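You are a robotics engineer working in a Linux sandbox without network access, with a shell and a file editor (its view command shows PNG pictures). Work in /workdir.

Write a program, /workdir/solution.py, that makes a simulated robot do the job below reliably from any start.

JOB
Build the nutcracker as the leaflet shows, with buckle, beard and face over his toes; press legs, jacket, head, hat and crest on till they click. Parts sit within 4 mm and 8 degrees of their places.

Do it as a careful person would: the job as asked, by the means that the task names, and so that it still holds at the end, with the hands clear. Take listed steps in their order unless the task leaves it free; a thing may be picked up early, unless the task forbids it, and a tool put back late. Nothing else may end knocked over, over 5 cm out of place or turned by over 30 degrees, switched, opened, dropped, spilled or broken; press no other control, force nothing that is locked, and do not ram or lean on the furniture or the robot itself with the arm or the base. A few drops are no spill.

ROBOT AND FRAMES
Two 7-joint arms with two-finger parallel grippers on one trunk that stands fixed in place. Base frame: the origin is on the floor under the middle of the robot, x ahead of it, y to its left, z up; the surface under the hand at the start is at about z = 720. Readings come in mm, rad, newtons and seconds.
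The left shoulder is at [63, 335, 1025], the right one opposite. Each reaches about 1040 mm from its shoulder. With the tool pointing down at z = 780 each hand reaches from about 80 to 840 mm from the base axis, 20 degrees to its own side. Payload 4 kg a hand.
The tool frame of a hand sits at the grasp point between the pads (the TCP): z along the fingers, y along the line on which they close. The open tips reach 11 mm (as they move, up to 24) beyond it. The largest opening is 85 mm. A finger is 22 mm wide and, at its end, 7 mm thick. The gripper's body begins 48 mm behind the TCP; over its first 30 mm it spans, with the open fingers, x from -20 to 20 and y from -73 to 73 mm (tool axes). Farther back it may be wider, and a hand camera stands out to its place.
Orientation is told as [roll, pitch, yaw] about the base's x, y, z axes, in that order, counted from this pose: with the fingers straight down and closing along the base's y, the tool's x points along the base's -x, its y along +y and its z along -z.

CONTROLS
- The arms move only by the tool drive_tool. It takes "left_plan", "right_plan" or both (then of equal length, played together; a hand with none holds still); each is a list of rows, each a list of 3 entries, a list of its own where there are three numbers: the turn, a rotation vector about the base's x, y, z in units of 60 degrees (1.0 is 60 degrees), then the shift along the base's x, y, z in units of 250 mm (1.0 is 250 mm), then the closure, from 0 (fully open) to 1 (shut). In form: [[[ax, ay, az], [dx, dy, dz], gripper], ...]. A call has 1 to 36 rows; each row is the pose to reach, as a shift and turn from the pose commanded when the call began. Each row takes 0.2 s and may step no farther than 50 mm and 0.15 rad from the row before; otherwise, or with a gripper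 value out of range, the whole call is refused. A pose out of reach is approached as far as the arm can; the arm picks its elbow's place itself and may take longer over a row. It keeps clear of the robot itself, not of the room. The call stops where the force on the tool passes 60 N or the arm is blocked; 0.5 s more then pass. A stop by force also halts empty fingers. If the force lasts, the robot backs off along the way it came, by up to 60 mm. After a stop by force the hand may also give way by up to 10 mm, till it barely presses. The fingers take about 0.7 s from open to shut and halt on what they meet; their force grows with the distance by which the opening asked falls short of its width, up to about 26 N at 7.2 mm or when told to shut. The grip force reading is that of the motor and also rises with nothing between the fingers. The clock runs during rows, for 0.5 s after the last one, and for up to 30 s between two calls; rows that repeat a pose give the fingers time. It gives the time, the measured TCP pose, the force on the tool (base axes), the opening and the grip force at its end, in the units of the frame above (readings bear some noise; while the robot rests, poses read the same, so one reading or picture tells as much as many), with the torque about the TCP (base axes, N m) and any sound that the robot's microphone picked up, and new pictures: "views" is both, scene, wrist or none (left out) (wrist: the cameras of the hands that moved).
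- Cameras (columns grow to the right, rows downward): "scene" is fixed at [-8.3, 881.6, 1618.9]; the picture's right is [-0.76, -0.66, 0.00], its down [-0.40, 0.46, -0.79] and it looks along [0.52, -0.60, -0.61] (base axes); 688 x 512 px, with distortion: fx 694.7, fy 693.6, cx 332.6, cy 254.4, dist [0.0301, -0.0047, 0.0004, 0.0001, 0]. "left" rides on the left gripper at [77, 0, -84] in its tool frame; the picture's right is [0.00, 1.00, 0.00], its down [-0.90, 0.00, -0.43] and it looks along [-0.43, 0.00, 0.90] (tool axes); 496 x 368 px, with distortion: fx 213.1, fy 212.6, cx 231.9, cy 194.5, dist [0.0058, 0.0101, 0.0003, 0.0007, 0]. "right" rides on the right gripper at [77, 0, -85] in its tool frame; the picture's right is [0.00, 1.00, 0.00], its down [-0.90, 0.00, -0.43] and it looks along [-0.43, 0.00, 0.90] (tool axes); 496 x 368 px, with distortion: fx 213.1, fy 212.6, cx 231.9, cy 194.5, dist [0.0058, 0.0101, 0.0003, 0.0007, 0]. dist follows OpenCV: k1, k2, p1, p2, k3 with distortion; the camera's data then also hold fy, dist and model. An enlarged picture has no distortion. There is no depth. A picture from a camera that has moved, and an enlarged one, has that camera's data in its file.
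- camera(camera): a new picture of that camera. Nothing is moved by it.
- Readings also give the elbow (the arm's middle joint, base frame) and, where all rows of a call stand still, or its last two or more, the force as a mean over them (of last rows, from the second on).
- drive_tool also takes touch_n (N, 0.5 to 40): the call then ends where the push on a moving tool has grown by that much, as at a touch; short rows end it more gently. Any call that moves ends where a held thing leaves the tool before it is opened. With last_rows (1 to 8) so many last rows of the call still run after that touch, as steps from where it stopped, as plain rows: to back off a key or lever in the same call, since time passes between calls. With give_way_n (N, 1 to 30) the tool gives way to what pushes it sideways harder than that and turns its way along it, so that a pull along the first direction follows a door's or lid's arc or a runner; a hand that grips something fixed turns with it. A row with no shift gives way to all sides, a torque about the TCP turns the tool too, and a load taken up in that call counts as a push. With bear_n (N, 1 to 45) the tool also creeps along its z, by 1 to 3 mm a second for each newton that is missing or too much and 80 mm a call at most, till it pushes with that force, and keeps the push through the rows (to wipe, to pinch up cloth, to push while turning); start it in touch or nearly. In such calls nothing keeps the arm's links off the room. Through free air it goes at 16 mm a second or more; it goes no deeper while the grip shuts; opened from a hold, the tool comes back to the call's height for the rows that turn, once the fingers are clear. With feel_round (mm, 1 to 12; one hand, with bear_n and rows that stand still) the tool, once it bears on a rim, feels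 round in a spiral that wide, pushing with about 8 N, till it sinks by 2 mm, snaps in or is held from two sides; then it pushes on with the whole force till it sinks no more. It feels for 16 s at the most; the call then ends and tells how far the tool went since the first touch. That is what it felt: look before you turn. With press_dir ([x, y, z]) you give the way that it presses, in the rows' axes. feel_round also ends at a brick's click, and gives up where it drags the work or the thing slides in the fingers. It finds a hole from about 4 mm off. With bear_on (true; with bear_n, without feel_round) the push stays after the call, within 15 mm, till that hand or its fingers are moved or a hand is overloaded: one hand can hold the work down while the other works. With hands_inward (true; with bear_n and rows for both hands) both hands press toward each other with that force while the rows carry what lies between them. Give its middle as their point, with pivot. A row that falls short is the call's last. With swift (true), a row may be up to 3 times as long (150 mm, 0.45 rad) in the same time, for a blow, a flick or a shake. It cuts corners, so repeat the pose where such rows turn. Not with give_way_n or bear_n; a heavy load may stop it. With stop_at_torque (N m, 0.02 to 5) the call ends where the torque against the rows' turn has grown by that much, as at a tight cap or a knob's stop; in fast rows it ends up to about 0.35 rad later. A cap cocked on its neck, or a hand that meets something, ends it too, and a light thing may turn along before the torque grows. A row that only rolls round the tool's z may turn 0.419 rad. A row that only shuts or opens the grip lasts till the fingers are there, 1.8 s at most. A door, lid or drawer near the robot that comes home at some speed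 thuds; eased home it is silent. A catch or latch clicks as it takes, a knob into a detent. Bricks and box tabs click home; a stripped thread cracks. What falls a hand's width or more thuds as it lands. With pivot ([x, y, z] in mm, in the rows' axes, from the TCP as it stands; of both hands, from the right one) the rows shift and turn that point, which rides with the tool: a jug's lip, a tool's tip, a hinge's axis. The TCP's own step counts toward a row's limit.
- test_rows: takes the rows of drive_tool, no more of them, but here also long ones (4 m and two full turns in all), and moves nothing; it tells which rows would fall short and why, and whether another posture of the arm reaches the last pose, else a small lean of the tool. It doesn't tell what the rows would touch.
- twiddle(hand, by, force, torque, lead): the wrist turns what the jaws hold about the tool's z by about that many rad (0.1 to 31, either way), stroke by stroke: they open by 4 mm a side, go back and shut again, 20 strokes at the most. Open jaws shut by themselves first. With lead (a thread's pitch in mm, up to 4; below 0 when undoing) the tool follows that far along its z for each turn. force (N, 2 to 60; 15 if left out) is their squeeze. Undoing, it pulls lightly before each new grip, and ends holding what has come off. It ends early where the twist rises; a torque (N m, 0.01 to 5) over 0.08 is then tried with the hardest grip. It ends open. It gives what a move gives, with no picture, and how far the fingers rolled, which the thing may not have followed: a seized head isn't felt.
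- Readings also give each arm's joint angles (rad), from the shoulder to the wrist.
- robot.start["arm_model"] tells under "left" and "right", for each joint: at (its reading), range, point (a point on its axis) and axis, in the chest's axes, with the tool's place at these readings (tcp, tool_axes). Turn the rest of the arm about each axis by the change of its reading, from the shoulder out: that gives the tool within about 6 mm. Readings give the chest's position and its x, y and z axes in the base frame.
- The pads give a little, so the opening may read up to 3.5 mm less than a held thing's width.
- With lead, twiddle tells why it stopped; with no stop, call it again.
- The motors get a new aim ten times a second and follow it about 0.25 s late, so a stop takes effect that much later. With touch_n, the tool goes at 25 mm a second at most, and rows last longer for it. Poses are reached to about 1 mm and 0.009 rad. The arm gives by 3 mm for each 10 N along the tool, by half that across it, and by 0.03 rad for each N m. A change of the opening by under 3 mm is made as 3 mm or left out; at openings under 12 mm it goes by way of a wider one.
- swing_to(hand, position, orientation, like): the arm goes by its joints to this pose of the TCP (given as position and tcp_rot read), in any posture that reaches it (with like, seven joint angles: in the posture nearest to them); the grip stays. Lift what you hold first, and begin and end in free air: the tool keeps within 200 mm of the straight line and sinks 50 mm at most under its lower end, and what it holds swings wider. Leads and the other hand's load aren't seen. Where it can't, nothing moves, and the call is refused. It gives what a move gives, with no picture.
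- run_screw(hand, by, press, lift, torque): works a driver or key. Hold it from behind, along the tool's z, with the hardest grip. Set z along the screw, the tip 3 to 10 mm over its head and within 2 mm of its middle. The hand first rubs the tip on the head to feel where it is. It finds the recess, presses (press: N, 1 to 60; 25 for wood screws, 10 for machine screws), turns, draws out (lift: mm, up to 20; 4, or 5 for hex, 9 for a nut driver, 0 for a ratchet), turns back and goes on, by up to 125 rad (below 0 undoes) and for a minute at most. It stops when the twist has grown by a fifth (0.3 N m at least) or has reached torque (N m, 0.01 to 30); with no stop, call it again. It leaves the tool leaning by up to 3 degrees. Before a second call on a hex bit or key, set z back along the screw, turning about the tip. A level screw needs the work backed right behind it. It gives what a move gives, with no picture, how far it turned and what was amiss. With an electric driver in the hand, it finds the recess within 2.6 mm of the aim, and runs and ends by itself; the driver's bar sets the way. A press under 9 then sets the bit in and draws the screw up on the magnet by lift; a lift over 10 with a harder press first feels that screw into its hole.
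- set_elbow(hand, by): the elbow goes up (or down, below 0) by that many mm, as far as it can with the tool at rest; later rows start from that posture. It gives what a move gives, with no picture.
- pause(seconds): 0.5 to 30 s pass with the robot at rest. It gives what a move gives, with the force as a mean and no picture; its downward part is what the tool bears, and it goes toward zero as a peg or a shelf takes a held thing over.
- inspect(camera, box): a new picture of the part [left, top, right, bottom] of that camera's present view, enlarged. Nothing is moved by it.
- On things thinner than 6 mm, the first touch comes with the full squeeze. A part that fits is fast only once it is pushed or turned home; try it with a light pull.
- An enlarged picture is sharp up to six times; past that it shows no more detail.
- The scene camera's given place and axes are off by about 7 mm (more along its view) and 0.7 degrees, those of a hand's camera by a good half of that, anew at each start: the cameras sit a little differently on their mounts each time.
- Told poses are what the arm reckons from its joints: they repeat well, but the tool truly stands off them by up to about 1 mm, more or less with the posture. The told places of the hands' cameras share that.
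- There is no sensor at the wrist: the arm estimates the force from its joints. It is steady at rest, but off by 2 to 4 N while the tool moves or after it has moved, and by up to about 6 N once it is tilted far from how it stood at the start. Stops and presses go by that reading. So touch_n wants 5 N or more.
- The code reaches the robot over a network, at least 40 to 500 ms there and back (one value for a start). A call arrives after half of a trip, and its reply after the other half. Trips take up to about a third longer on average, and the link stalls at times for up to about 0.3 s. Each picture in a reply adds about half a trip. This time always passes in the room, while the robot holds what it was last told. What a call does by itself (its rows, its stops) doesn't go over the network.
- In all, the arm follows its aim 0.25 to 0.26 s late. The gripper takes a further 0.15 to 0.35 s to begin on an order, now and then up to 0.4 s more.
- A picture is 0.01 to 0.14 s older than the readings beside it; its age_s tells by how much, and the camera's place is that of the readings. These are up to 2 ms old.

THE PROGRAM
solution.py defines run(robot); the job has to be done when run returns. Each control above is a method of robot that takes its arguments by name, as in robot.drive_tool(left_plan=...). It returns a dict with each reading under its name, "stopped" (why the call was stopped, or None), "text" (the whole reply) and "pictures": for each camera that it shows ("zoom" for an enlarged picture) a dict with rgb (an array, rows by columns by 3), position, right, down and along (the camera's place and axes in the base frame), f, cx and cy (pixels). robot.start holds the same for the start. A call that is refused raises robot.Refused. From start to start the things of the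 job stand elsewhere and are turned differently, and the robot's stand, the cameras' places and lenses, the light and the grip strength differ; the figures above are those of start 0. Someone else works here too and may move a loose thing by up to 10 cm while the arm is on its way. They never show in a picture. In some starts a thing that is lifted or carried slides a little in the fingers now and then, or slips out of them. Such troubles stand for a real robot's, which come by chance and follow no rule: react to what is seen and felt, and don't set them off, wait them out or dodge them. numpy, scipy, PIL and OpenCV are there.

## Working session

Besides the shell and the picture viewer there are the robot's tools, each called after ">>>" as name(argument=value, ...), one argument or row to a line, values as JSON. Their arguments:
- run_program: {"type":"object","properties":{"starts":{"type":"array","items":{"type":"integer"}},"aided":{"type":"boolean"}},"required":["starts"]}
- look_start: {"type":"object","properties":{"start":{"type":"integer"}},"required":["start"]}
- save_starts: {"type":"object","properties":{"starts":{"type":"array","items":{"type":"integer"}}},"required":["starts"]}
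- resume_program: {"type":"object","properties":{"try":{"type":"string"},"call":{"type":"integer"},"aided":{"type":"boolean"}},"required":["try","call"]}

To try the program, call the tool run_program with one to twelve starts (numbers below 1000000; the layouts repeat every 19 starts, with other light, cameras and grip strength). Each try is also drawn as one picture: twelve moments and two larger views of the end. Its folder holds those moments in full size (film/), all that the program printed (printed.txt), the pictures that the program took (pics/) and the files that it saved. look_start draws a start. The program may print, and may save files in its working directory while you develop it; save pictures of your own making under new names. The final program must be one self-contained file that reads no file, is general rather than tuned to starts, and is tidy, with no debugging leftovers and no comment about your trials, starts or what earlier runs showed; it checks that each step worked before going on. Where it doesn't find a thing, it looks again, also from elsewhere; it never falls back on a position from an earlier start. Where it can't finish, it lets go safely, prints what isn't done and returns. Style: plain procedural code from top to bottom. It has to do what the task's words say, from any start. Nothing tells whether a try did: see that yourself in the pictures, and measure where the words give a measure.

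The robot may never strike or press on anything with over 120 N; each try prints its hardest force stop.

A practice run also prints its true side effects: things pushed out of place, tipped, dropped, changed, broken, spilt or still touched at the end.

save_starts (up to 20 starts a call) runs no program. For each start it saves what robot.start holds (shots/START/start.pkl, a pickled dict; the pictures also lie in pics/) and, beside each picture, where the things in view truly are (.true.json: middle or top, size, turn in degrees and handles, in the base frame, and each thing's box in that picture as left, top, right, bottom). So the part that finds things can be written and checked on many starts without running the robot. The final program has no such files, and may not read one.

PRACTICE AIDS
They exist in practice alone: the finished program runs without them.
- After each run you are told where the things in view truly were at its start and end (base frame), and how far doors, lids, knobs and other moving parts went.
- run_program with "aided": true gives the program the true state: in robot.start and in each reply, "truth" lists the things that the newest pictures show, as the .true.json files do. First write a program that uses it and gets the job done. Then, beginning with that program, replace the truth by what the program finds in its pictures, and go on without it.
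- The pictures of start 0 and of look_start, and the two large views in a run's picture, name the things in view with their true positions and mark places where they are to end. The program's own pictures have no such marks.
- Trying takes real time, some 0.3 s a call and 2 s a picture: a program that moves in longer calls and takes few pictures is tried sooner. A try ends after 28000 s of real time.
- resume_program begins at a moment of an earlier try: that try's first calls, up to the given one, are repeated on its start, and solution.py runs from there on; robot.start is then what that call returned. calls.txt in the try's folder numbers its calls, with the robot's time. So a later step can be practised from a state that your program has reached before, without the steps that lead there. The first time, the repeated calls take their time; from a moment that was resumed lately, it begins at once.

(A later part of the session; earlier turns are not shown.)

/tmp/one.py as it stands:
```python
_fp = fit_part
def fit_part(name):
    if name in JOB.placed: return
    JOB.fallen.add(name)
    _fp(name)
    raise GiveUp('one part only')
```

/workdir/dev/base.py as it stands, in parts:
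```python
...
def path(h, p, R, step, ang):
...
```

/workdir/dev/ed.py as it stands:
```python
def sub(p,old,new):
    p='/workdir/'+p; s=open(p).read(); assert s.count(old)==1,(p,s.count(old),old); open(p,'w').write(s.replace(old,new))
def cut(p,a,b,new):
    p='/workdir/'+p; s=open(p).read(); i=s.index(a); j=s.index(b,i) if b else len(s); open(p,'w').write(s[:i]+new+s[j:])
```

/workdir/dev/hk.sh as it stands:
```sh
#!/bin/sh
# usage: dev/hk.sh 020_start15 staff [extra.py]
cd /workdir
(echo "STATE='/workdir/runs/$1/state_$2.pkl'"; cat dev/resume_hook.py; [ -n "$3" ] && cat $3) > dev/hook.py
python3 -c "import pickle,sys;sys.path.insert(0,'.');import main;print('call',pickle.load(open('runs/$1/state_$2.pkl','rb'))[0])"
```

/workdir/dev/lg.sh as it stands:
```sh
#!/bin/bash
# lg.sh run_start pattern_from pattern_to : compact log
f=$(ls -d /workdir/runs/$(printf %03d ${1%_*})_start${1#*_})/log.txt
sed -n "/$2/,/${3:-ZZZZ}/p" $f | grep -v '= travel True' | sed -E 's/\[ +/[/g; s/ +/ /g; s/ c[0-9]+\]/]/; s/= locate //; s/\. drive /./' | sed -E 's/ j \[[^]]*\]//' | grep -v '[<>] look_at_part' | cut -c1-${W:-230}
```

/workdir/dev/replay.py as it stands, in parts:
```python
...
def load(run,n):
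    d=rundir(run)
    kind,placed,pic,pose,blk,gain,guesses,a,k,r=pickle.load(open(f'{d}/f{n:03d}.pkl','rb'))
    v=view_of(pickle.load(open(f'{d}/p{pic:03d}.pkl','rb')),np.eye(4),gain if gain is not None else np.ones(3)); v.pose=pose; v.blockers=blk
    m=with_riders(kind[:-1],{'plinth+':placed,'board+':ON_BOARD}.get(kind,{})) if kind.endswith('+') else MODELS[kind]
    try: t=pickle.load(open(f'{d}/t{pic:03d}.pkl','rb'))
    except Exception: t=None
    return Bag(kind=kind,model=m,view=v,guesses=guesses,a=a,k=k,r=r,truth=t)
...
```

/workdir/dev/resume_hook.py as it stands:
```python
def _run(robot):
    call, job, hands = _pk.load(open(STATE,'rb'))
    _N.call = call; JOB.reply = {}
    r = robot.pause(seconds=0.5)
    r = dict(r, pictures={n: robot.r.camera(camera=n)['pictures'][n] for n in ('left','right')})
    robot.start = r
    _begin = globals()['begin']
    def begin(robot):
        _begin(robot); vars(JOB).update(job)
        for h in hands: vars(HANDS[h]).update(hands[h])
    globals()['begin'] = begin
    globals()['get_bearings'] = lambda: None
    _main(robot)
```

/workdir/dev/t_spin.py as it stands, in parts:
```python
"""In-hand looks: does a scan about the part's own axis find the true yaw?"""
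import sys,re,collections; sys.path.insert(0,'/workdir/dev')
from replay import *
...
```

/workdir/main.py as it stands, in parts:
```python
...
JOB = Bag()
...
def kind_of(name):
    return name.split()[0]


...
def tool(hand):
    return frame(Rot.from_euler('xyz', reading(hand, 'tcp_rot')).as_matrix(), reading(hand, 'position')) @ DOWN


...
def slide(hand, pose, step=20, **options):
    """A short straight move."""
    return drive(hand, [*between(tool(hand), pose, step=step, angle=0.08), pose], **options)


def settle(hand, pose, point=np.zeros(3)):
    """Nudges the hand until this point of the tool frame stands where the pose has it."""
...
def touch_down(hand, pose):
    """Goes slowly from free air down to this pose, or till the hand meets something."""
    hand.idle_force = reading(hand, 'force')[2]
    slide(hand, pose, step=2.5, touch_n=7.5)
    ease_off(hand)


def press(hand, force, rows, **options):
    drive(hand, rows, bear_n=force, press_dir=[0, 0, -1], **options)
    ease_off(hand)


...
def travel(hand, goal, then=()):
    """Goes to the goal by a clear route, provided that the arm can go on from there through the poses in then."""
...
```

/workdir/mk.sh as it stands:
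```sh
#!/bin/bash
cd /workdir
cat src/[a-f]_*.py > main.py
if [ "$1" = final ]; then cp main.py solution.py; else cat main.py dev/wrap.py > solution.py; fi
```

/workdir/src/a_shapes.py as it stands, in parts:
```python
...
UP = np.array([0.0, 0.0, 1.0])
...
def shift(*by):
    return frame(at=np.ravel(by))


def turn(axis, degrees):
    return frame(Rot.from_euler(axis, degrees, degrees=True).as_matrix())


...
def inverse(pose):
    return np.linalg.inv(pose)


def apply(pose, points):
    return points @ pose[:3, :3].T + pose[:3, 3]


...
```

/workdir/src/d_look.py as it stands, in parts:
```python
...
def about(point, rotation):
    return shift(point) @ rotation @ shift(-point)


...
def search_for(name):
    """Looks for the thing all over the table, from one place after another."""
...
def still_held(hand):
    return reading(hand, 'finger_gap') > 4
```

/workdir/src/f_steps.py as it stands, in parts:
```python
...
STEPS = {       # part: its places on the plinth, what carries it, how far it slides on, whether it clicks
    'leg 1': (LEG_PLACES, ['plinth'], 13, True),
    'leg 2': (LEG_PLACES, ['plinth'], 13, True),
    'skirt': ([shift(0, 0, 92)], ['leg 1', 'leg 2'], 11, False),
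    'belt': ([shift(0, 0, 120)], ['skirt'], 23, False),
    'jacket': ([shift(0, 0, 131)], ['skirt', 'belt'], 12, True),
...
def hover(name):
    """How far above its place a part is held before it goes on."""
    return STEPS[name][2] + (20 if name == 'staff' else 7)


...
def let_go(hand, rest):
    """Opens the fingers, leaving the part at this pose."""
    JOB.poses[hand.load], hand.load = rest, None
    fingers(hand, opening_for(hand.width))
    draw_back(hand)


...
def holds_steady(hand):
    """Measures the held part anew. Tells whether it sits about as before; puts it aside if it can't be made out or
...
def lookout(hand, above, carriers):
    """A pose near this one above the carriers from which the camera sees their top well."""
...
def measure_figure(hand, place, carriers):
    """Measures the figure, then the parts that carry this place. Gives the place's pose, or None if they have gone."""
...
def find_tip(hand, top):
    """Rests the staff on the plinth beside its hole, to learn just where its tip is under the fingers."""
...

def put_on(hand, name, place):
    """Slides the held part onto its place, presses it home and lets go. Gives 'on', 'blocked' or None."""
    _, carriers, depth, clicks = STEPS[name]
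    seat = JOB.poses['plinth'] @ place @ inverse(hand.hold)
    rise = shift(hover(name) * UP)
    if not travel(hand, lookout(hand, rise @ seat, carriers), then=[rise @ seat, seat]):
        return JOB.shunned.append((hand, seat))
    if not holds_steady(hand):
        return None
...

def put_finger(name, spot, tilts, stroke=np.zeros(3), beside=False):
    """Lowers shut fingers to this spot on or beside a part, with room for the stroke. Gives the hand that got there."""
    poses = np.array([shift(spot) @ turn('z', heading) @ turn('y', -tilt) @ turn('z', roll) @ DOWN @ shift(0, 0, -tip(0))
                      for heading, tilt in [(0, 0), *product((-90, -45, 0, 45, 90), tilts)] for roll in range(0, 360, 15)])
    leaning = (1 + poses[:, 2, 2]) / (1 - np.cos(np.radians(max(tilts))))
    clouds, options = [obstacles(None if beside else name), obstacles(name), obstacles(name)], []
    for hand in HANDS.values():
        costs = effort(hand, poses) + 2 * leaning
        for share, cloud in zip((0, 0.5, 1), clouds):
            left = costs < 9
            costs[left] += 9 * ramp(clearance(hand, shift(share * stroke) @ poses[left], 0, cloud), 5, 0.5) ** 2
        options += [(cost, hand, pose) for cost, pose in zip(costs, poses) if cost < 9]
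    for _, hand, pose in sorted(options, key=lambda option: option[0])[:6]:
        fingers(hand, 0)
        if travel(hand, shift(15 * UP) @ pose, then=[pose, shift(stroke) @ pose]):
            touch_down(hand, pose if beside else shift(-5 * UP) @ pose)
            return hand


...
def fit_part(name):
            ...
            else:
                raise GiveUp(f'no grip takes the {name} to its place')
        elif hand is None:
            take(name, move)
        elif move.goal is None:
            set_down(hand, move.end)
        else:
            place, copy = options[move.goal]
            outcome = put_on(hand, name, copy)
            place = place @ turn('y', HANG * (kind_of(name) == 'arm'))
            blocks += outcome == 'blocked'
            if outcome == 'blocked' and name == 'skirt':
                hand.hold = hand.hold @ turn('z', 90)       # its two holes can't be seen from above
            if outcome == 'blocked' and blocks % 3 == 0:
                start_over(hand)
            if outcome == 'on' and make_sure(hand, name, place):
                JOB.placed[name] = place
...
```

```bash
cd /workdir && cat > /tmp/e2.py <<'EOF'
import sys; sys.path.insert(0,'/workdir/dev')
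from ed import *
cut('src/f_steps.py','def put_on(','def put_finger','''def work_in(hand, name, seat, grope):
    """Lowers the held part till the hand is at the seat. Tells whether it went in.

    Where it catches on the rim it is wiggled, and with grope also lifted and set down a little off to each side.
    """
    depth = STEPS[name][2]
    mouth = apply(hand.hold, np.array([-13.3, 0, -12]) if kind_of(name) == 'arm' else np.zeros(3))
    circle = [shift(np.cos(a), np.sin(a), 0)[:3, 3] for a in np.arange(1, 13) * np.pi / 3]

    def to_go():
        return tool(hand)[2, 3] - seat[2, 3]

    def caught():
        return to_go() > min(depth - 4, 8) and not JOB.clicked

    JOB.clicked = False
    for aside in [np.zeros(3), *circle[:6 * grope]]:
        if aside.any():
            slide(hand, shift(4 * UP) @ tool(hand))
        settle(hand, shift((depth + 4) * UP + 2.2 * aside) @ seat, mouth)
        touch_down(hand, shift(-(to_go() + 1) * UP) @ tool(hand))
        if name == 'staff' and to_go() > depth - 3:
            press(hand, 9, [tool(hand)] * 2, feel_round=4)
        if to_go() > 2 and not (aside.any() and caught()):
            start = tool(hand)
            press(hand, 9, [shift(1.5 * way) @ about(apply(start, mouth), turn('z', 4 * np.sin(i * np.pi / 6))) @ start
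                            for i, way in enumerate(circle, 1)] + [start] * 2)
        if not caught() or not still_held(hand):
            break
    went_in = not caught()
    for force in (22, 32) if STEPS[name][3] and went_in and still_held(hand) else ():
        if not JOB.clicked and to_go() > -4:
            press(hand, force, [tool(hand)] * 8)
    return went_in


def put_on(hand, name, place, grope):
    """Takes the held part over its place, slides it on, presses it home and lets go. Gives 'on', 'blocked' or None."""
    _, carriers, depth, _ = STEPS[name]
    target = JOB.poses['plinth'] @ place
    rise = shift(hover(name) * UP + 4 * (kind_of(name) == 'arm') * target[:3, 0])
    seat = target @ inverse(hand.hold)
    if not travel(hand, lookout(hand, rise @ seat, carriers), then=[rise @ seat, seat]):
        return JOB.shunned.append((hand, seat))
    if not holds_steady(hand):
        return None
    target = measure_figure(hand, place, carriers)
    if target is None:
        JOB.shunned.append((hand, seat))
        return search_for('plinth')
    seat = target @ inverse(hand.hold)
    if not travel(hand, rise @ seat, then=[seat]):
        return JOB.shunned.append((hand, seat))
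    if not holds_steady(hand):
        return None
    if name == 'staff':
        find_tip(hand, target[2, 3] + depth)
    seat = target @ inverse(hand.hold)
    went_in = work_in(hand, name, seat, grope)
    if not still_held(hand):
        return None
    if not went_in:
        slide(hand, shift(hover(name) * UP) @ seat, step=6)
        return 'blocked'
    let_go(hand, target)
    return 'on'


''')
sub('src/f_steps.py',"outcome = put_on(hand, name, copy)","outcome = put_on(hand, name, copy, blocks >= {'skirt': 2, 'staff': 40}.get(name, 1))")
sub('src/f_steps.py',"circle = [shift(np.cos(a), np.sin(a), 0)[:3, 3] for","circle = [np.array([np.cos(a), np.sin(a), 0]) for")
sub('src/f_steps.py',"blocks >= {'skirt': 2, 'staff': 40}.get(name, 1))","name != 'staff' and blocks > (name == 'skirt'))")
EOF
python3 /tmp/e2.py && ./mk.sh && W=170 dev/lg.sh 48_401 'fit_part arm 2' 'fit_part head' | grep -v -E '\] ?\.[lr] [0-9]+ \[' | head -70
```

```text
[228 t378] > fit_part arm 2
[228 t378] = plan arm 2 left w21.8 lean0 tilt 3 at [747.2 349.1 846.8] goal 0 end [624. -10.7 909.2][0. 0. 140.9]
[228 t378] > take arm 2
[231 t381] f82 p70 arm q0.93 e0.89 c0.98 n3 [751.2 332.7 830.4][5.9 0. 110.7] ERR [-4.2 -0.6 0.5] yaw 1 tilt 6/3
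[231 t381] = plan arm 2 left w21.8 lean0 tilt 26 at [744.4 355. 844.7] goal 0 end [624. -10.7 909.2][0. 0. 140.9]
[231 t381] > take arm 2
[235 t387] f83 p71 arm q0.89 e0.88 c0.91 n3 [752.2 335.1 830.4][2.2 2.1 110.8] ERR [-0.6 1.4 0.4] yaw 1 tilt 3/3
[236 t387] .l 16 {'touch_n': 10} [744.3 357.7 843.9] F [-1.6 0.7 0.1] gap 35.7 
[237 t392] f84 p72 arm q0.86 e0.86 c0.87 n3 [751.4 335.1 830.1][1.4 2.5 110.6] ERR [-0.9 1.4 0. ] yaw 1 tilt 3/3
[241 t397] f85 p73 arm q0.76 e0.71 c0.86 n1 [751.7 335.3 858.3][1.1 2.4 110.4] ERR [-1.4 1.7 0.3] yaw 1 tilt 3/3
[241 t397] f86 p73 arm q0.77 e0.72 c0.85 n170 [751.5 335.6 858.5][1.2 2.3 110.5] ERR [-1.6 2.1 0.5] yaw 2 tilt 3/3
[241 t397] f87 p73 arm q0.93 e0.94 c0.91 n96 [751.6 336.1 858.6][-0.4 2.4 109.2] ERR [-0.7 2.8 0.6] yaw 0 tilt 2/3
[241 t397] = look_at_load True hold [14.7 0.2 -22.3][-0.9 -25.3 178.4]
[241 t397] = plan arm 2 left w22.5 lean0 tilt 25 at [606.1 3.4 923.1] goal 0 end [624. -10.7 909.2][0. 0. 140.9]
[241 t397] > put_on left arm 2
[243 t403] > holds_steady left
[244 t403] f88 p74 arm q0.92 e0.94 c0.90 n1 [680.7 -52.9 1018.6][-0. -0. 140.7] ERR [-2.3 2.1 0.5] yaw -0 tilt 0/1
[244 t403] = look_at_load True hold [14.8 0.4 -22.6][-0.9 -25.4 178.2]
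[244 t403] < holds_steady True
[245 t403] f89 p75 plinth+ q0.87 e0.85 c0.90 n5 [648.5 -31.1 720.1][0.2 -0. 140.9] ERR [-0.5 -0. 0.6] yaw -0 tilt 0/0
[245 t403] = measure_figure [623.5 -10. 908.9][0.2 -0.1 140.9]
[247 t408] > holds_steady left
[248 t408] f90 p76 arm q0.94 e0.95 c0.91 n1 [623. -9.6 928.2][0.2 -0.3 140.8] ERR [-2.3 1.4 0.2] yaw -0 tilt 0/0
[248 t408] = look_at_load True hold [14.7 0.3 -22.8][-0.7 -25.7 178.2]
[248 t408] < holds_steady True
[250 t409] .l 8 {'touch_n': 7.5} [604.9 3.5 936. ] F [-1.6 0.5 1.2] gap 21.9 ["stopped in row 5 (left hand): the force on the tool changed by as much as was asked; the co
[251 t411] .l 14 {'bear_n': 9} [605.7 4.3 933.4] F [-2.3 2.4 8.1] gap 21.9 
[254 t418] < put_on blocked
[254 t418] = plan arm 2 left w22.5 lean0 tilt 26 at [604.8 3.7 923.2] goal 0 end [623. -10.4 909.1][0. 0. 140.9]
[254 t418] > put_on left arm 2
[256 t421] > holds_steady left
[257 t421] f91 p77 arm q0.87 e0.87 c0.89 n1 [679.4 -52.9 1019.5][-0.2 1.6 140.6] ERR [-1.8 1.6 0.4] yaw -1 tilt 2/3
[257 t421] = look_at_load True hold [15.3 0.4 -22.3][-0.6 -24.4 178. ]
[257 t421] < holds_steady True
[258 t421] f92 p78 plinth+ q0.85 e0.81 c0.89 n5 [648.7 -31.3 720. ][0.1 -0.1 141.3] ERR [-0.2 -0.3 0.5] yaw 0 tilt 0/0
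[258 t421] = measure_figure [623.5 -10.9 908.9][0.1 -0.1 141.4]
[260 t426] > holds_steady left
[261 t426] f93 p79 arm q0.49 e0.42 c0.60 n1 [623. -11. 927.3][0.7 -0.2 142. ] ERR [0.6 -0.3 -11.7] yaw -1 tilt 1/6
[261 t426] f94 p79 arm q0.71 e0.65 c0.83 n170 [618.9 -8.2 936.8][0.6 3.7 142.1] ERR [-1.5 1.1 -2.1] yaw -1 tilt 4/6
[261 t426] f95 p79 arm q0.92 e0.94 c0.88 n96 [623.2 -10.5 938.2][2.5 -6. 141.1] ERR [-2.6 1.6 -0.6] yaw -2 tilt 6/6
[261 t426] = look_at_load True hold [18.2 -0.3 -12.9][1.8 -30.1 177.6]
[261 t426] < holds_steady False
[261 t426] = plan arm 2 left w22.5 lean0 tilt 30 at [605.4 2.7 911. ] goal 0 end [623.1 -10.8 909. ][0. 0. 141.3]
[261 t426] > put_on left arm 2
[263 t430] > holds_steady left
[264 t430] f96 p80 arm q0.91 e0.94 c0.88 n1 [678.6 -52.4 1017.4][0.4 -0.1 141.1] ERR [-1.6 1.5 -0.7] yaw -2 tilt 0/0
[264 t430] = look_at_load True hold [18.1 0.6 -13.6][2.1 -30.1 177.4]
[264 t430] < holds_steady True
[265 t430] f97 p81 plinth+ q0.82 e0.78 c0.89 n5 [648.9 -31.5 719.5][0.1 -0.1 141.5] ERR [-0. -0.5 -0. ] yaw 0 tilt 0/0
[265 t430] = measure_figure [623.8 -11. 908.4][0.1 -0.2 141.5]
[267 t436] > holds_steady left
[268 t436] f98 p82 arm q0.61 e0.54 c0.73 n1 [624.7 -11.9 927.7][-0.4 -0.4 141.6] ERR [1.7 -1.6 -6.4] yaw -2 tilt 1/6
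[268 t436] f99 p82 arm q0.89 e0.94 c0.83 n170 [623.7 -11.1 933.8][0.1 -5.9 141.6] ERR [-2.2 1.1 -0.1] yaw -2 tilt 6/6
[268 t436] = look_at_load True hold [20.6 0.3 -7.8][2.5 -36. 177.1]
[268 t436] < holds_steady False
[268 t436] = plan arm 2 left w22.5 lean0 tilt 36 at [606. 1.3 902.7] goal 0 end [623.2 -11. 908.5][0. 0. 141.5]
[268 t436] > put_on left arm 2
[270 t441] > holds_steady left
[271 t441] f100 p83 arm q0.91 e0.95 c0.86 n1 [679.3 -53. 1019.2][-0. 0. 141.1] ERR [-1.7 1.1 -0.8] yaw -2 tilt 0/0
[271 t441] = look_at_load True hold [20.8 0.3 -7.6][2.5 -35.9 177. ]
[271 t441] < holds_steady True
[272 t441] f101 p84 plinth+ q0.84 e0.80 c0.90 n5 [648.7 -31.4 719.6][0.1 -0.2 141.5] ERR [-0.2 -0.4 0.1] yaw 0 tilt 0/0
[272 t441] = measure_figure [624. -11.2 908.5][0.1 -0.2 141.4]
[274 t446] > holds_steady left
[275 t446] f102 p85 arm q0.91 e0.94 c0.86 n1 [623.3 -10.8 927.9][-0.1 -0.3 141.6] ERR [-1.8 1.4 -0.2] yaw -2 tilt 0/0
[275 t446] = look_at_load True hold [20.8 -0. -7.5][2.5 -36.1 177. ]
[275 t446] < holds_steady True
[277 t448] .l 9 {'touch_n': 7.5} [607.1 1.4 915.5] F [-2.4 0.9 0.7] gap 21.6 ["stopped in row 5 (left hand): the force on the tool changed by as much as was asked; the co
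[278 t450] .l 14 {'bear_n': 9} [607.6 0.7 914.6] F [-4.3 3.5 9.1] gap 21.6 
[281 t457] < put_on blocked
```

```bash
cd /workdir && cat > dev/t_ins.py <<'EOF'
import glob,re,sys,collections
S=collections.defaultdict(collections.Counter)
for log in sorted(sum((glob.glob(f'/workdir/runs/{p}/log.txt') for p in sys.argv[1:]),[])):
    cur=None
    for l in open(log):
        m=re.search(r'> put_on \w+ (\w+)',l)
        if m: cur=m.group(1); touch=None; wig=None; n=0
        elif cur and "'touch_n': 7.5" in l:
            touch=float(re.search(r'\} \[ *\S+ +\S+ +([\d.]+)',l).group(1)); n+=1
        elif cur and "{'bear_n': 9}" in l:
            wig=float(re.search(r'\} \[ *\S+ +\S+ +([\d.]+)',l).group(1))
        elif cur and '< put_on' in l:
            k=l.split()[-1]+(' straight' if wig is None else ' wiggle>6' if touch-wig>6 else ' wiggle<6')+(f' hops{n-1}' if n>1 and cur!='staff' else '')
            S[cur][k]+=1; cur=None
for k,v in S.items(): print(k,dict(v))
EOF
python3 dev/t_ins.py '03[0-9]*' '04*'
```

```text
Traceback (most recent call last):
  File "/workdir/dev/t_ins.py", line 13, in <module>
    k=l.split()[-1]+(' straight' if wig is None else ' wiggle>6' if touch-wig>6 else ' wiggle<6')+(f' hops{n-1}' if n>1 and cur!='staff' else '')
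                                                                    ~~~~~^~~~
TypeError: unsupported operand type(s) for -: 'NoneType' and 'float'
```

```bash
cd /workdir && sed -i "s/' straight' if wig is None else/' straight' if wig is None or touch is None else/" dev/t_ins.py && python3 dev/t_ins.py '03[0-9]*' '04*'; W=100 dev/hk.sh 048_start403 head /tmp/one.py; python3 - <<'EOF'
import pickle,sys
sys.path.insert(0,'/workdir'); import main
for r,p in (('408','staff'),('401','arm2'),('400','belt')): print(r,p,pickle.load(open(f'/workdir/runs/048_start{r}/state_{p}.pkl','rb'))[0])
EOF
```

```text
leg {'on straight': 85, 'on wiggle>6': 39, 'on wiggle<6': 2}
skirt {'on straight': 56, 'blocked straight': 5, 'on wiggle>6': 2, 'blocked wiggle<6': 15, 'on wiggle<6': 1}
belt {'on straight': 31, 'on wiggle>6': 18, 'on wiggle<6': 7, 'blocked wiggle>6': 2, 'blocked wiggle<6': 3}
jacket {'on straight': 49, 'on wiggle>6': 1, 'on wiggle<6': 3}
arm {'on straight': 62, 'blocked straight': 1, 'on wiggle>6': 20, 'on wiggle<6': 19, 'blocked wiggle<6': 3}
head {'on straight': 9, 'on wiggle<6': 38, 'blocked wiggle<6': 18}
hat {'on straight': 44, 'on wiggle<6': 3}
crest {'on straight': 43, 'on wiggle<6': 4}
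staff {'on straight': 41, 'blocked wiggle<6': 25, 'on wiggle>6': 4, 'on wiggle<6': 1, 'blocked wiggle>6': 5}
call 293
408 staff 344
401 arm2 228
400 belt 132
```

>>> resume_program(
  try="048_start403",
  call=293,
  aided=true,
)

```text
start 403: the program ran to its end; ended at 567 s after 41 calls; force stops 0; side effects: none; picture: runs/049_start403/film.png
truly, at the start (base frame, mm): nutcracker plinth middle [679.0, 127.0, 738.0], turned 82.0 degrees; coat skirt middle [682.0, -10.0, 746.0], turned -165.0 degrees; buckled belt middle [682.0, 457.0, 746.0], turned -85.0 degrees; sleeved arm middle [761.0, 388.0, 795.0], turned -85.0 degrees; sleeved arm middle [755.0, 451.0, 795.0], turned 95.0 degrees; parade staff middle [624.0, 447.0, 810.0], turned -85.0 degrees; booted leg middle [604.0, 344.0, 780.0], turned -85.0 degrees; booted leg middle [664.0, 350.0, 780.0], turned -85.0 degrees; braided jacket middle [592.0, -128.0, 747.0], turned -118.0 degrees; painted head middle [818.0, -272.0, 746.0], turned 3.0 degrees; tall hat middle [689.0, -169.0, 744.0], turned 83.0 degrees; hat crest middle [879.0, -201.0, 729.0], turned -175.0 degrees; nutcracker parts board middle [683.0, 412.0, 775.0], turned -85.0 degrees; nutcracker leaflet middle [860.0, 60.0, 853.0], turned -86.0 degrees
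truly, at the end (base frame, mm): nutcracker plinth middle [679.0, 127.0, 738.0], turned 82.0 degrees; coat skirt middle [679.0, 127.0, 838.0], turned -98.0 degrees; buckled belt middle [680.0, 126.0, 846.0], turned 82.0 degrees; sleeved arm middle [684.0, 158.0, 874.0], turned 81.0 degrees; sleeved arm middle [674.0, 95.0, 874.0], turned -99.0 degrees; parade staff middle [624.0, 447.0, 810.0], turned -85.0 degrees; booted leg middle [681.0, 141.0, 784.0], turned 172.0 degrees; booted leg middle [677.0, 113.0, 784.0], turned -83.0 degrees; braided jacket middle [674.0, 127.0, 890.0], turned 81.0 degrees; painted head middle [683.0, 126.0, 944.0], turned 81.0 degrees; tall hat middle [689.0, -169.0, 744.0], turned 83.0 degrees; hat crest middle [879.0, -201.0, 729.0], turned -175.0 degrees; nutcracker parts board middle [683.0, 412.0, 775.0], turned -85.0 degrees
Stopped: one part only. Not done: hat, crest, staff.
```

```bash
cd /workdir && dev/hk.sh 048_start408 staff
```

```text
call 344
```

>>> resume_program(
  try="048_start408",
  call=344,
  aided=true,
)

```text
start 408: the program ran to its end; ended at 604 s after 52 calls; force stops 0; side effects: none; picture: runs/050_start408/film.png
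truly, at the start (base frame, mm): nutcracker plinth middle [646.0, 75.0, 738.0], turned 4.0 degrees; coat skirt middle [798.0, -258.0, 746.0], turned 172.0 degrees; buckled belt middle [710.0, 435.0, 746.0], turned -98.0 degrees; sleeved arm middle [770.0, 349.0, 795.0], turned -98.0 degrees; sleeved arm middle [779.0, 412.0, 795.0], turned 82.0 degrees; parade staff middle [651.0, 438.0, 810.0], turned -98.0 degrees; booted leg middle [608.0, 343.0, 780.0], turned -98.0 degrees; booted leg middle [667.0, 335.0, 780.0], turned -98.0 degrees; braided jacket middle [703.0, -365.0, 747.0], turned 94.0 degrees; painted head middle [587.0, -158.0, 746.0], turned 113.0 degrees; tall hat middle [697.0, -144.0, 744.0], turned 170.0 degrees; hat crest middle [643.0, -240.0, 729.0], turned -90.0 degrees; nutcracker parts board middle [700.0, 391.0, 775.0], turned -98.0 degrees; nutcracker leaflet middle [864.0, 30.0, 853.0], turned -90.0 degrees
truly, at the end (base frame, mm): nutcracker plinth middle [646.0, 75.0, 738.0], turned 4.0 degrees; coat skirt middle [646.0, 75.0, 838.0], turned -176.0 degrees; buckled belt middle [646.0, 74.0, 846.0], turned 4.0 degrees; sleeved arm middle [615.0, 72.0, 874.0], turned -175.0 degrees; sleeved arm middle [678.0, 78.0, 874.0], turned 5.0 degrees; parade staff middle [602.0, 46.0, 813.0], turned 52.0 degrees; booted leg middle [661.0, 76.0, 784.0], turned -70.0 degrees; booted leg middle [632.0, 74.0, 784.0], turned -131.0 degrees; braided jacket middle [646.0, 79.0, 890.0], turned 5.0 degrees; painted head middle [646.0, 71.0, 944.0], turned 5.0 degrees; tall hat middle [646.0, 75.0, 984.0], turned 143.0 degrees; hat crest middle [646.0, 75.0, 1014.0], turned -95.0 degrees; nutcracker parts board middle [700.0, 391.0, 775.0], turned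 -98.0 degrees
The nutcracker is built.
```

```bash
cd /workdir && W=170 dev/lg.sh 50_408 'fit_part staff' | grep -v -E '\] ?\.[lr] [0-9]+ \[' | tail -32; dev/hk.sh 048_start401 arm2 /tmp/one.py
```

```text
[365 t568] f8 p5 figure q0.99 e1.00 c0.97 n1 [595.3 48.4 743.5][0. 0. 64.7] 
[365 t568] f9 p5 figure q0.99 e1.00 c0.97 n1 [595.4 48.4 743.5][0. 0. 64.7] 
[365 t568] f10 p5 figure q0.58 e0.42 c0.96 n1 [599.6 56.6 743.5][0. -0. 64.7] 
[365 t568] f11 p5 figure q0.59 e0.43 c0.96 n1 [605.5 67.8 743.5][0. 0. 64.7] 
[365 t568] = look_at_tip p5 [595.4 48.4 743.5] exp [594.6 47.1 743.5] d [0.8 1.4 0. ]
[368 t571] .l 10 {'touch_n': 7.5} [594.8 27.8 840.5] F [-0.3 0.6 2.3] gap 8.8 
[370 t575] .l 14 {'bear_n': 9} [596. 27.7 838.3] F [-1.4 -0.1 9.6] gap 8.8 
[373 t583] < put_on on
[373 t583] > make_sure left staff
[374 t583] f12 p6 staff q0.90 e0.87 c0.95 n1 [601.4 41.4 727.6][-0.9 -0. 2.7] ERR [-0.7 -3.4 0.1] yaw -0 tilt 1/2
[374 t583] = look_at_place [601.4 41.4 727.6][-0.9 -0. 3.7] high 1.1 right True
[374 t583] < make_sure True
[375 t583] f13 p7 crest q0.00 e0.00 c0.00 n1 [646.5 75. 999. ][0. 0. 4.] ERR [0.5 0. -0.9] yaw -0 tilt 0/0
[375 t583] f14 p7 crest q0.00 e0.00 c0.00 n1 [646.5 75. 1003. ][0. 0. 4.] ERR [0.5 0. 3.1] yaw -0 tilt 0/0
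[378 t587] f15 p8 crest q0.84 e0.79 c0.92 n1 [645.7 74.7 999.4][-0.2 -0. 4. ] ERR [-0.3 -0.2 -0.4] yaw 0 tilt 0/0
[378 t587] f16 p8 crest q0.84 e0.79 c0.92 n1 [645.7 74.7 999.4][-0. -0.1 4.1] ERR [-0.3 -0.3 -0.4] yaw 0 tilt 0/0
[378 t587] = look_at_place [645.7 74.7 999.4][-0.2 -0. 4. ] high 0.4 right True
[381 t589] f17 p9 arm q0.93 e0.93 c0.93 n1 [610.5 72.3 909.4][0. 2.8 -175.1] ERR [-2.8 0.4 0.4] yaw -0 tilt 3/4
[381 t589] = look_at_place [610.5 72.3 909.4][0. 2.8 -175.1] high 0.4 right True
[382 t589] f18 p10 arm q0.00 e0.00 c0.00 n1 [679.3 77.3 909. ][0. 3. 4.] ERR [-0.6 -0.8 -0. ] yaw -1 tilt 3/4
[382 t589] f19 p10 arm q0.00 e0.00 c0.00 n1 [679.3 77.3 913. ][0. 3. 4.] ERR [-0.6 -0.8 4. ] yaw -1 tilt 3/4
[383 t589] f20 p11 arm q0.00 e0.00 c0.00 n1 [679.3 77.3 909. ][0. 3. 4.] ERR [-0.6 -0.8 -0. ] yaw -1 tilt 3/4
[383 t589] f21 p11 arm q0.00 e0.00 c0.00 n1 [679.3 77.3 913. ][0. 3. 4.] ERR [-0.6 -0.8 4. ] yaw -1 tilt 3/4
[384 t589] f22 p12 arm q0.00 e0.00 c0.00 n1 [679.3 77.3 909. ][0. 3. 4.] ERR [-0.6 -0.8 -0. ] yaw -1 tilt 3/4
[384 t589] f23 p12 arm q0.00 e0.00 c0.00 n1 [679.3 77.3 913. ][0. 3. 4.] ERR [-0.6 -0.8 4. ] yaw -1 tilt 3/4
[384 t589] = look_at_place None
[384 t589] > park left
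[390 t599] f24 p13 arm q0.94 e0.96 c0.90 n1 [680.1 77. 909.9][-0.9 4.1 5.2] ERR [-0.4 -1.8 1. ] yaw 0 tilt 4/4
[390 t599] = look_at_place [680.1 77. 909.9][-0.9 4.1 5.2] high 1.0 right True
The nutcracker is built.
[390 t599] > park left
[392 t600] > park right
call 228
```

>>> resume_program(
  try="048_start401",
  call=228,
  aided=true,
)

```text
start 401: the program ran to its end; ended at 442 s after 41 calls; force stops 0; side effects: none; picture: runs/051_start401/film.png
truly, at the start (base frame, mm): nutcracker plinth middle [649.0, -31.0, 738.0], turned 141.0 degrees; coat skirt middle [670.0, -231.0, 746.0], turned 24.0 degrees; buckled belt middle [681.0, 320.0, 746.0], turned -70.0 degrees; sleeved arm middle [774.0, 272.0, 795.0], turned -70.0 degrees; sleeved arm middle [752.0, 331.0, 795.0], turned 110.0 degrees; parade staff middle [628.0, 295.0, 810.0], turned -70.0 degrees; booted leg middle [634.0, 191.0, 780.0], turned -70.0 degrees; booted leg middle [690.0, 211.0, 780.0], turned -70.0 degrees; braided jacket middle [791.0, -387.0, 747.0], turned 75.0 degrees; painted head middle [603.0, -345.0, 746.0], turned -59.0 degrees; tall hat middle [687.0, -443.0, 744.0], turned 168.0 degrees; hat crest middle [605.0, -466.0, 729.0], turned -8.0 degrees; nutcracker parts board middle [693.0, 276.0, 775.0], turned -70.0 degrees; nutcracker leaflet middle [850.0, -78.0, 853.0], turned -91.0 degrees
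truly, at the end (base frame, mm): nutcracker plinth middle [649.0, -31.0, 738.0], turned 141.0 degrees; coat skirt middle [649.0, -31.0, 838.0], turned -39.0 degrees; buckled belt middle [650.0, -31.0, 846.0], turned 142.0 degrees; sleeved arm middle [674.0, -51.0, 874.0], turned -39.0 degrees; sleeved arm middle [625.0, -11.0, 874.0], turned 141.0 degrees; parade staff middle [628.0, 295.0, 810.0], turned -70.0 degrees; booted leg middle [638.0, -22.0, 784.0], turned -114.0 degrees; booted leg middle [660.0, -40.0, 784.0], turned -70.0 degrees; braided jacket middle [646.0, -35.0, 890.0], turned 141.0 degrees; painted head middle [603.0, -345.0, 746.0], turned -59.0 degrees; tall hat middle [687.0, -443.0, 744.0], turned 168.0 degrees; hat crest middle [605.0, -466.0, 729.0], turned -8.0 degrees
Stopped: one part only. Not done: head, hat, crest, staff.
```

```bash
cd /workdir && W=150 dev/lg.sh 51_401 'put_on left' | grep -v -E '\] ?\.[lr] [0-9]+ \[' | head -40; rm -f dev/hook.py
```

```text
[242 t404] > put_on left arm 2 False
[244 t411] > holds_steady left
[245 t411] f7 p5 arm q0.75 e0.71 c0.81 n1 [675.9 -51.6 1019.1][-0. -0.1 140.8] ERR [-0.1 -0.6 -1. ] yaw -1 tilt 0/6
[245 t411] f8 p5 arm q0.86 e0.87 c0.86 n170 [672.9 -48.7 1018.8][0.2 4.9 141.2] ERR [-0.9 0.3 -1.1] yaw -1 tilt 5/6
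[245 t411] = look_at_load True hold [11.1 0.6 -22.3][-0.7 -19.6 -179.6]
[245 t411] < holds_steady False
[245 t411] = plan arm 2 left w21.9 lean0 tilt 20 at [609.9 0.4 926.5] goal 0 end [624. -10.7 909.2][0. 0. 140.9]
[245 t411] > put_on left arm 2 False
[247 t414] > holds_steady left
[248 t414] f9 p6 arm q0.91 e0.91 c0.90 n1 [674.7 -52.2 1019.3][-0.3 0.4 141.2] ERR [-1. 0.8 -0.8] yaw -1 tilt 0/1
[248 t414] = look_at_load True hold [10.9 0.6 -21.8][-0.9 -19.5 -179.6]
[248 t414] < holds_steady True
[249 t414] f10 p7 plinth+ q0.86 e0.84 c0.90 n5 [648.5 -30.7 719.9][0.1 -0. 140.8] ERR [-0.5 0.3 0.4] yaw -0 tilt 0/0
[249 t414] = measure_figure [623.4 -9.8 908.9][-0. -0.1 141. ]
[251 t419] > holds_steady left
[252 t419] f11 p8 arm q0.91 e0.90 c0.93 n1 [620.5 -7.2 928.6][0. -0.3 141. ] ERR [-0.7 0.9 -0.4] yaw 0 tilt 0/1
[252 t419] = look_at_load True hold [10.5 0.5 -21.4][-1. -19.5 -179.2]
[252 t419] < holds_steady True
[254 t421] .l 8 {'touch_n': 7.5} [610. 1.4 935.7] F [-0.4 -0.2 0.6] gap 21.9 ["stopped in row 6 (left hand): the force on the tool changed by as much 
[255 t423] .l 14 {'bear_n': 9} [609.9 1.1 926. ] F [-3.2 2.2 8.4] gap 21.9 
[259 t432] < put_on on
[259 t432] > make_sure left arm 2
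[262 t434] f12 p9 arm q0.94 e0.96 c0.92 n1 [621. -7.9 909.7][0.2 3.3 140.4] ERR [-2.6 1.7 0.7] yaw -1 tilt 3/4
[262 t434] = look_at_place [621. -7.9 909.7][0.2 3.3 140.4] high 0.8 right True
[262 t434] < make_sure True
Stopped: one part only. Not done: head, hat, crest, staff.
[262 t434] > park left
[265 t440] > park right
```

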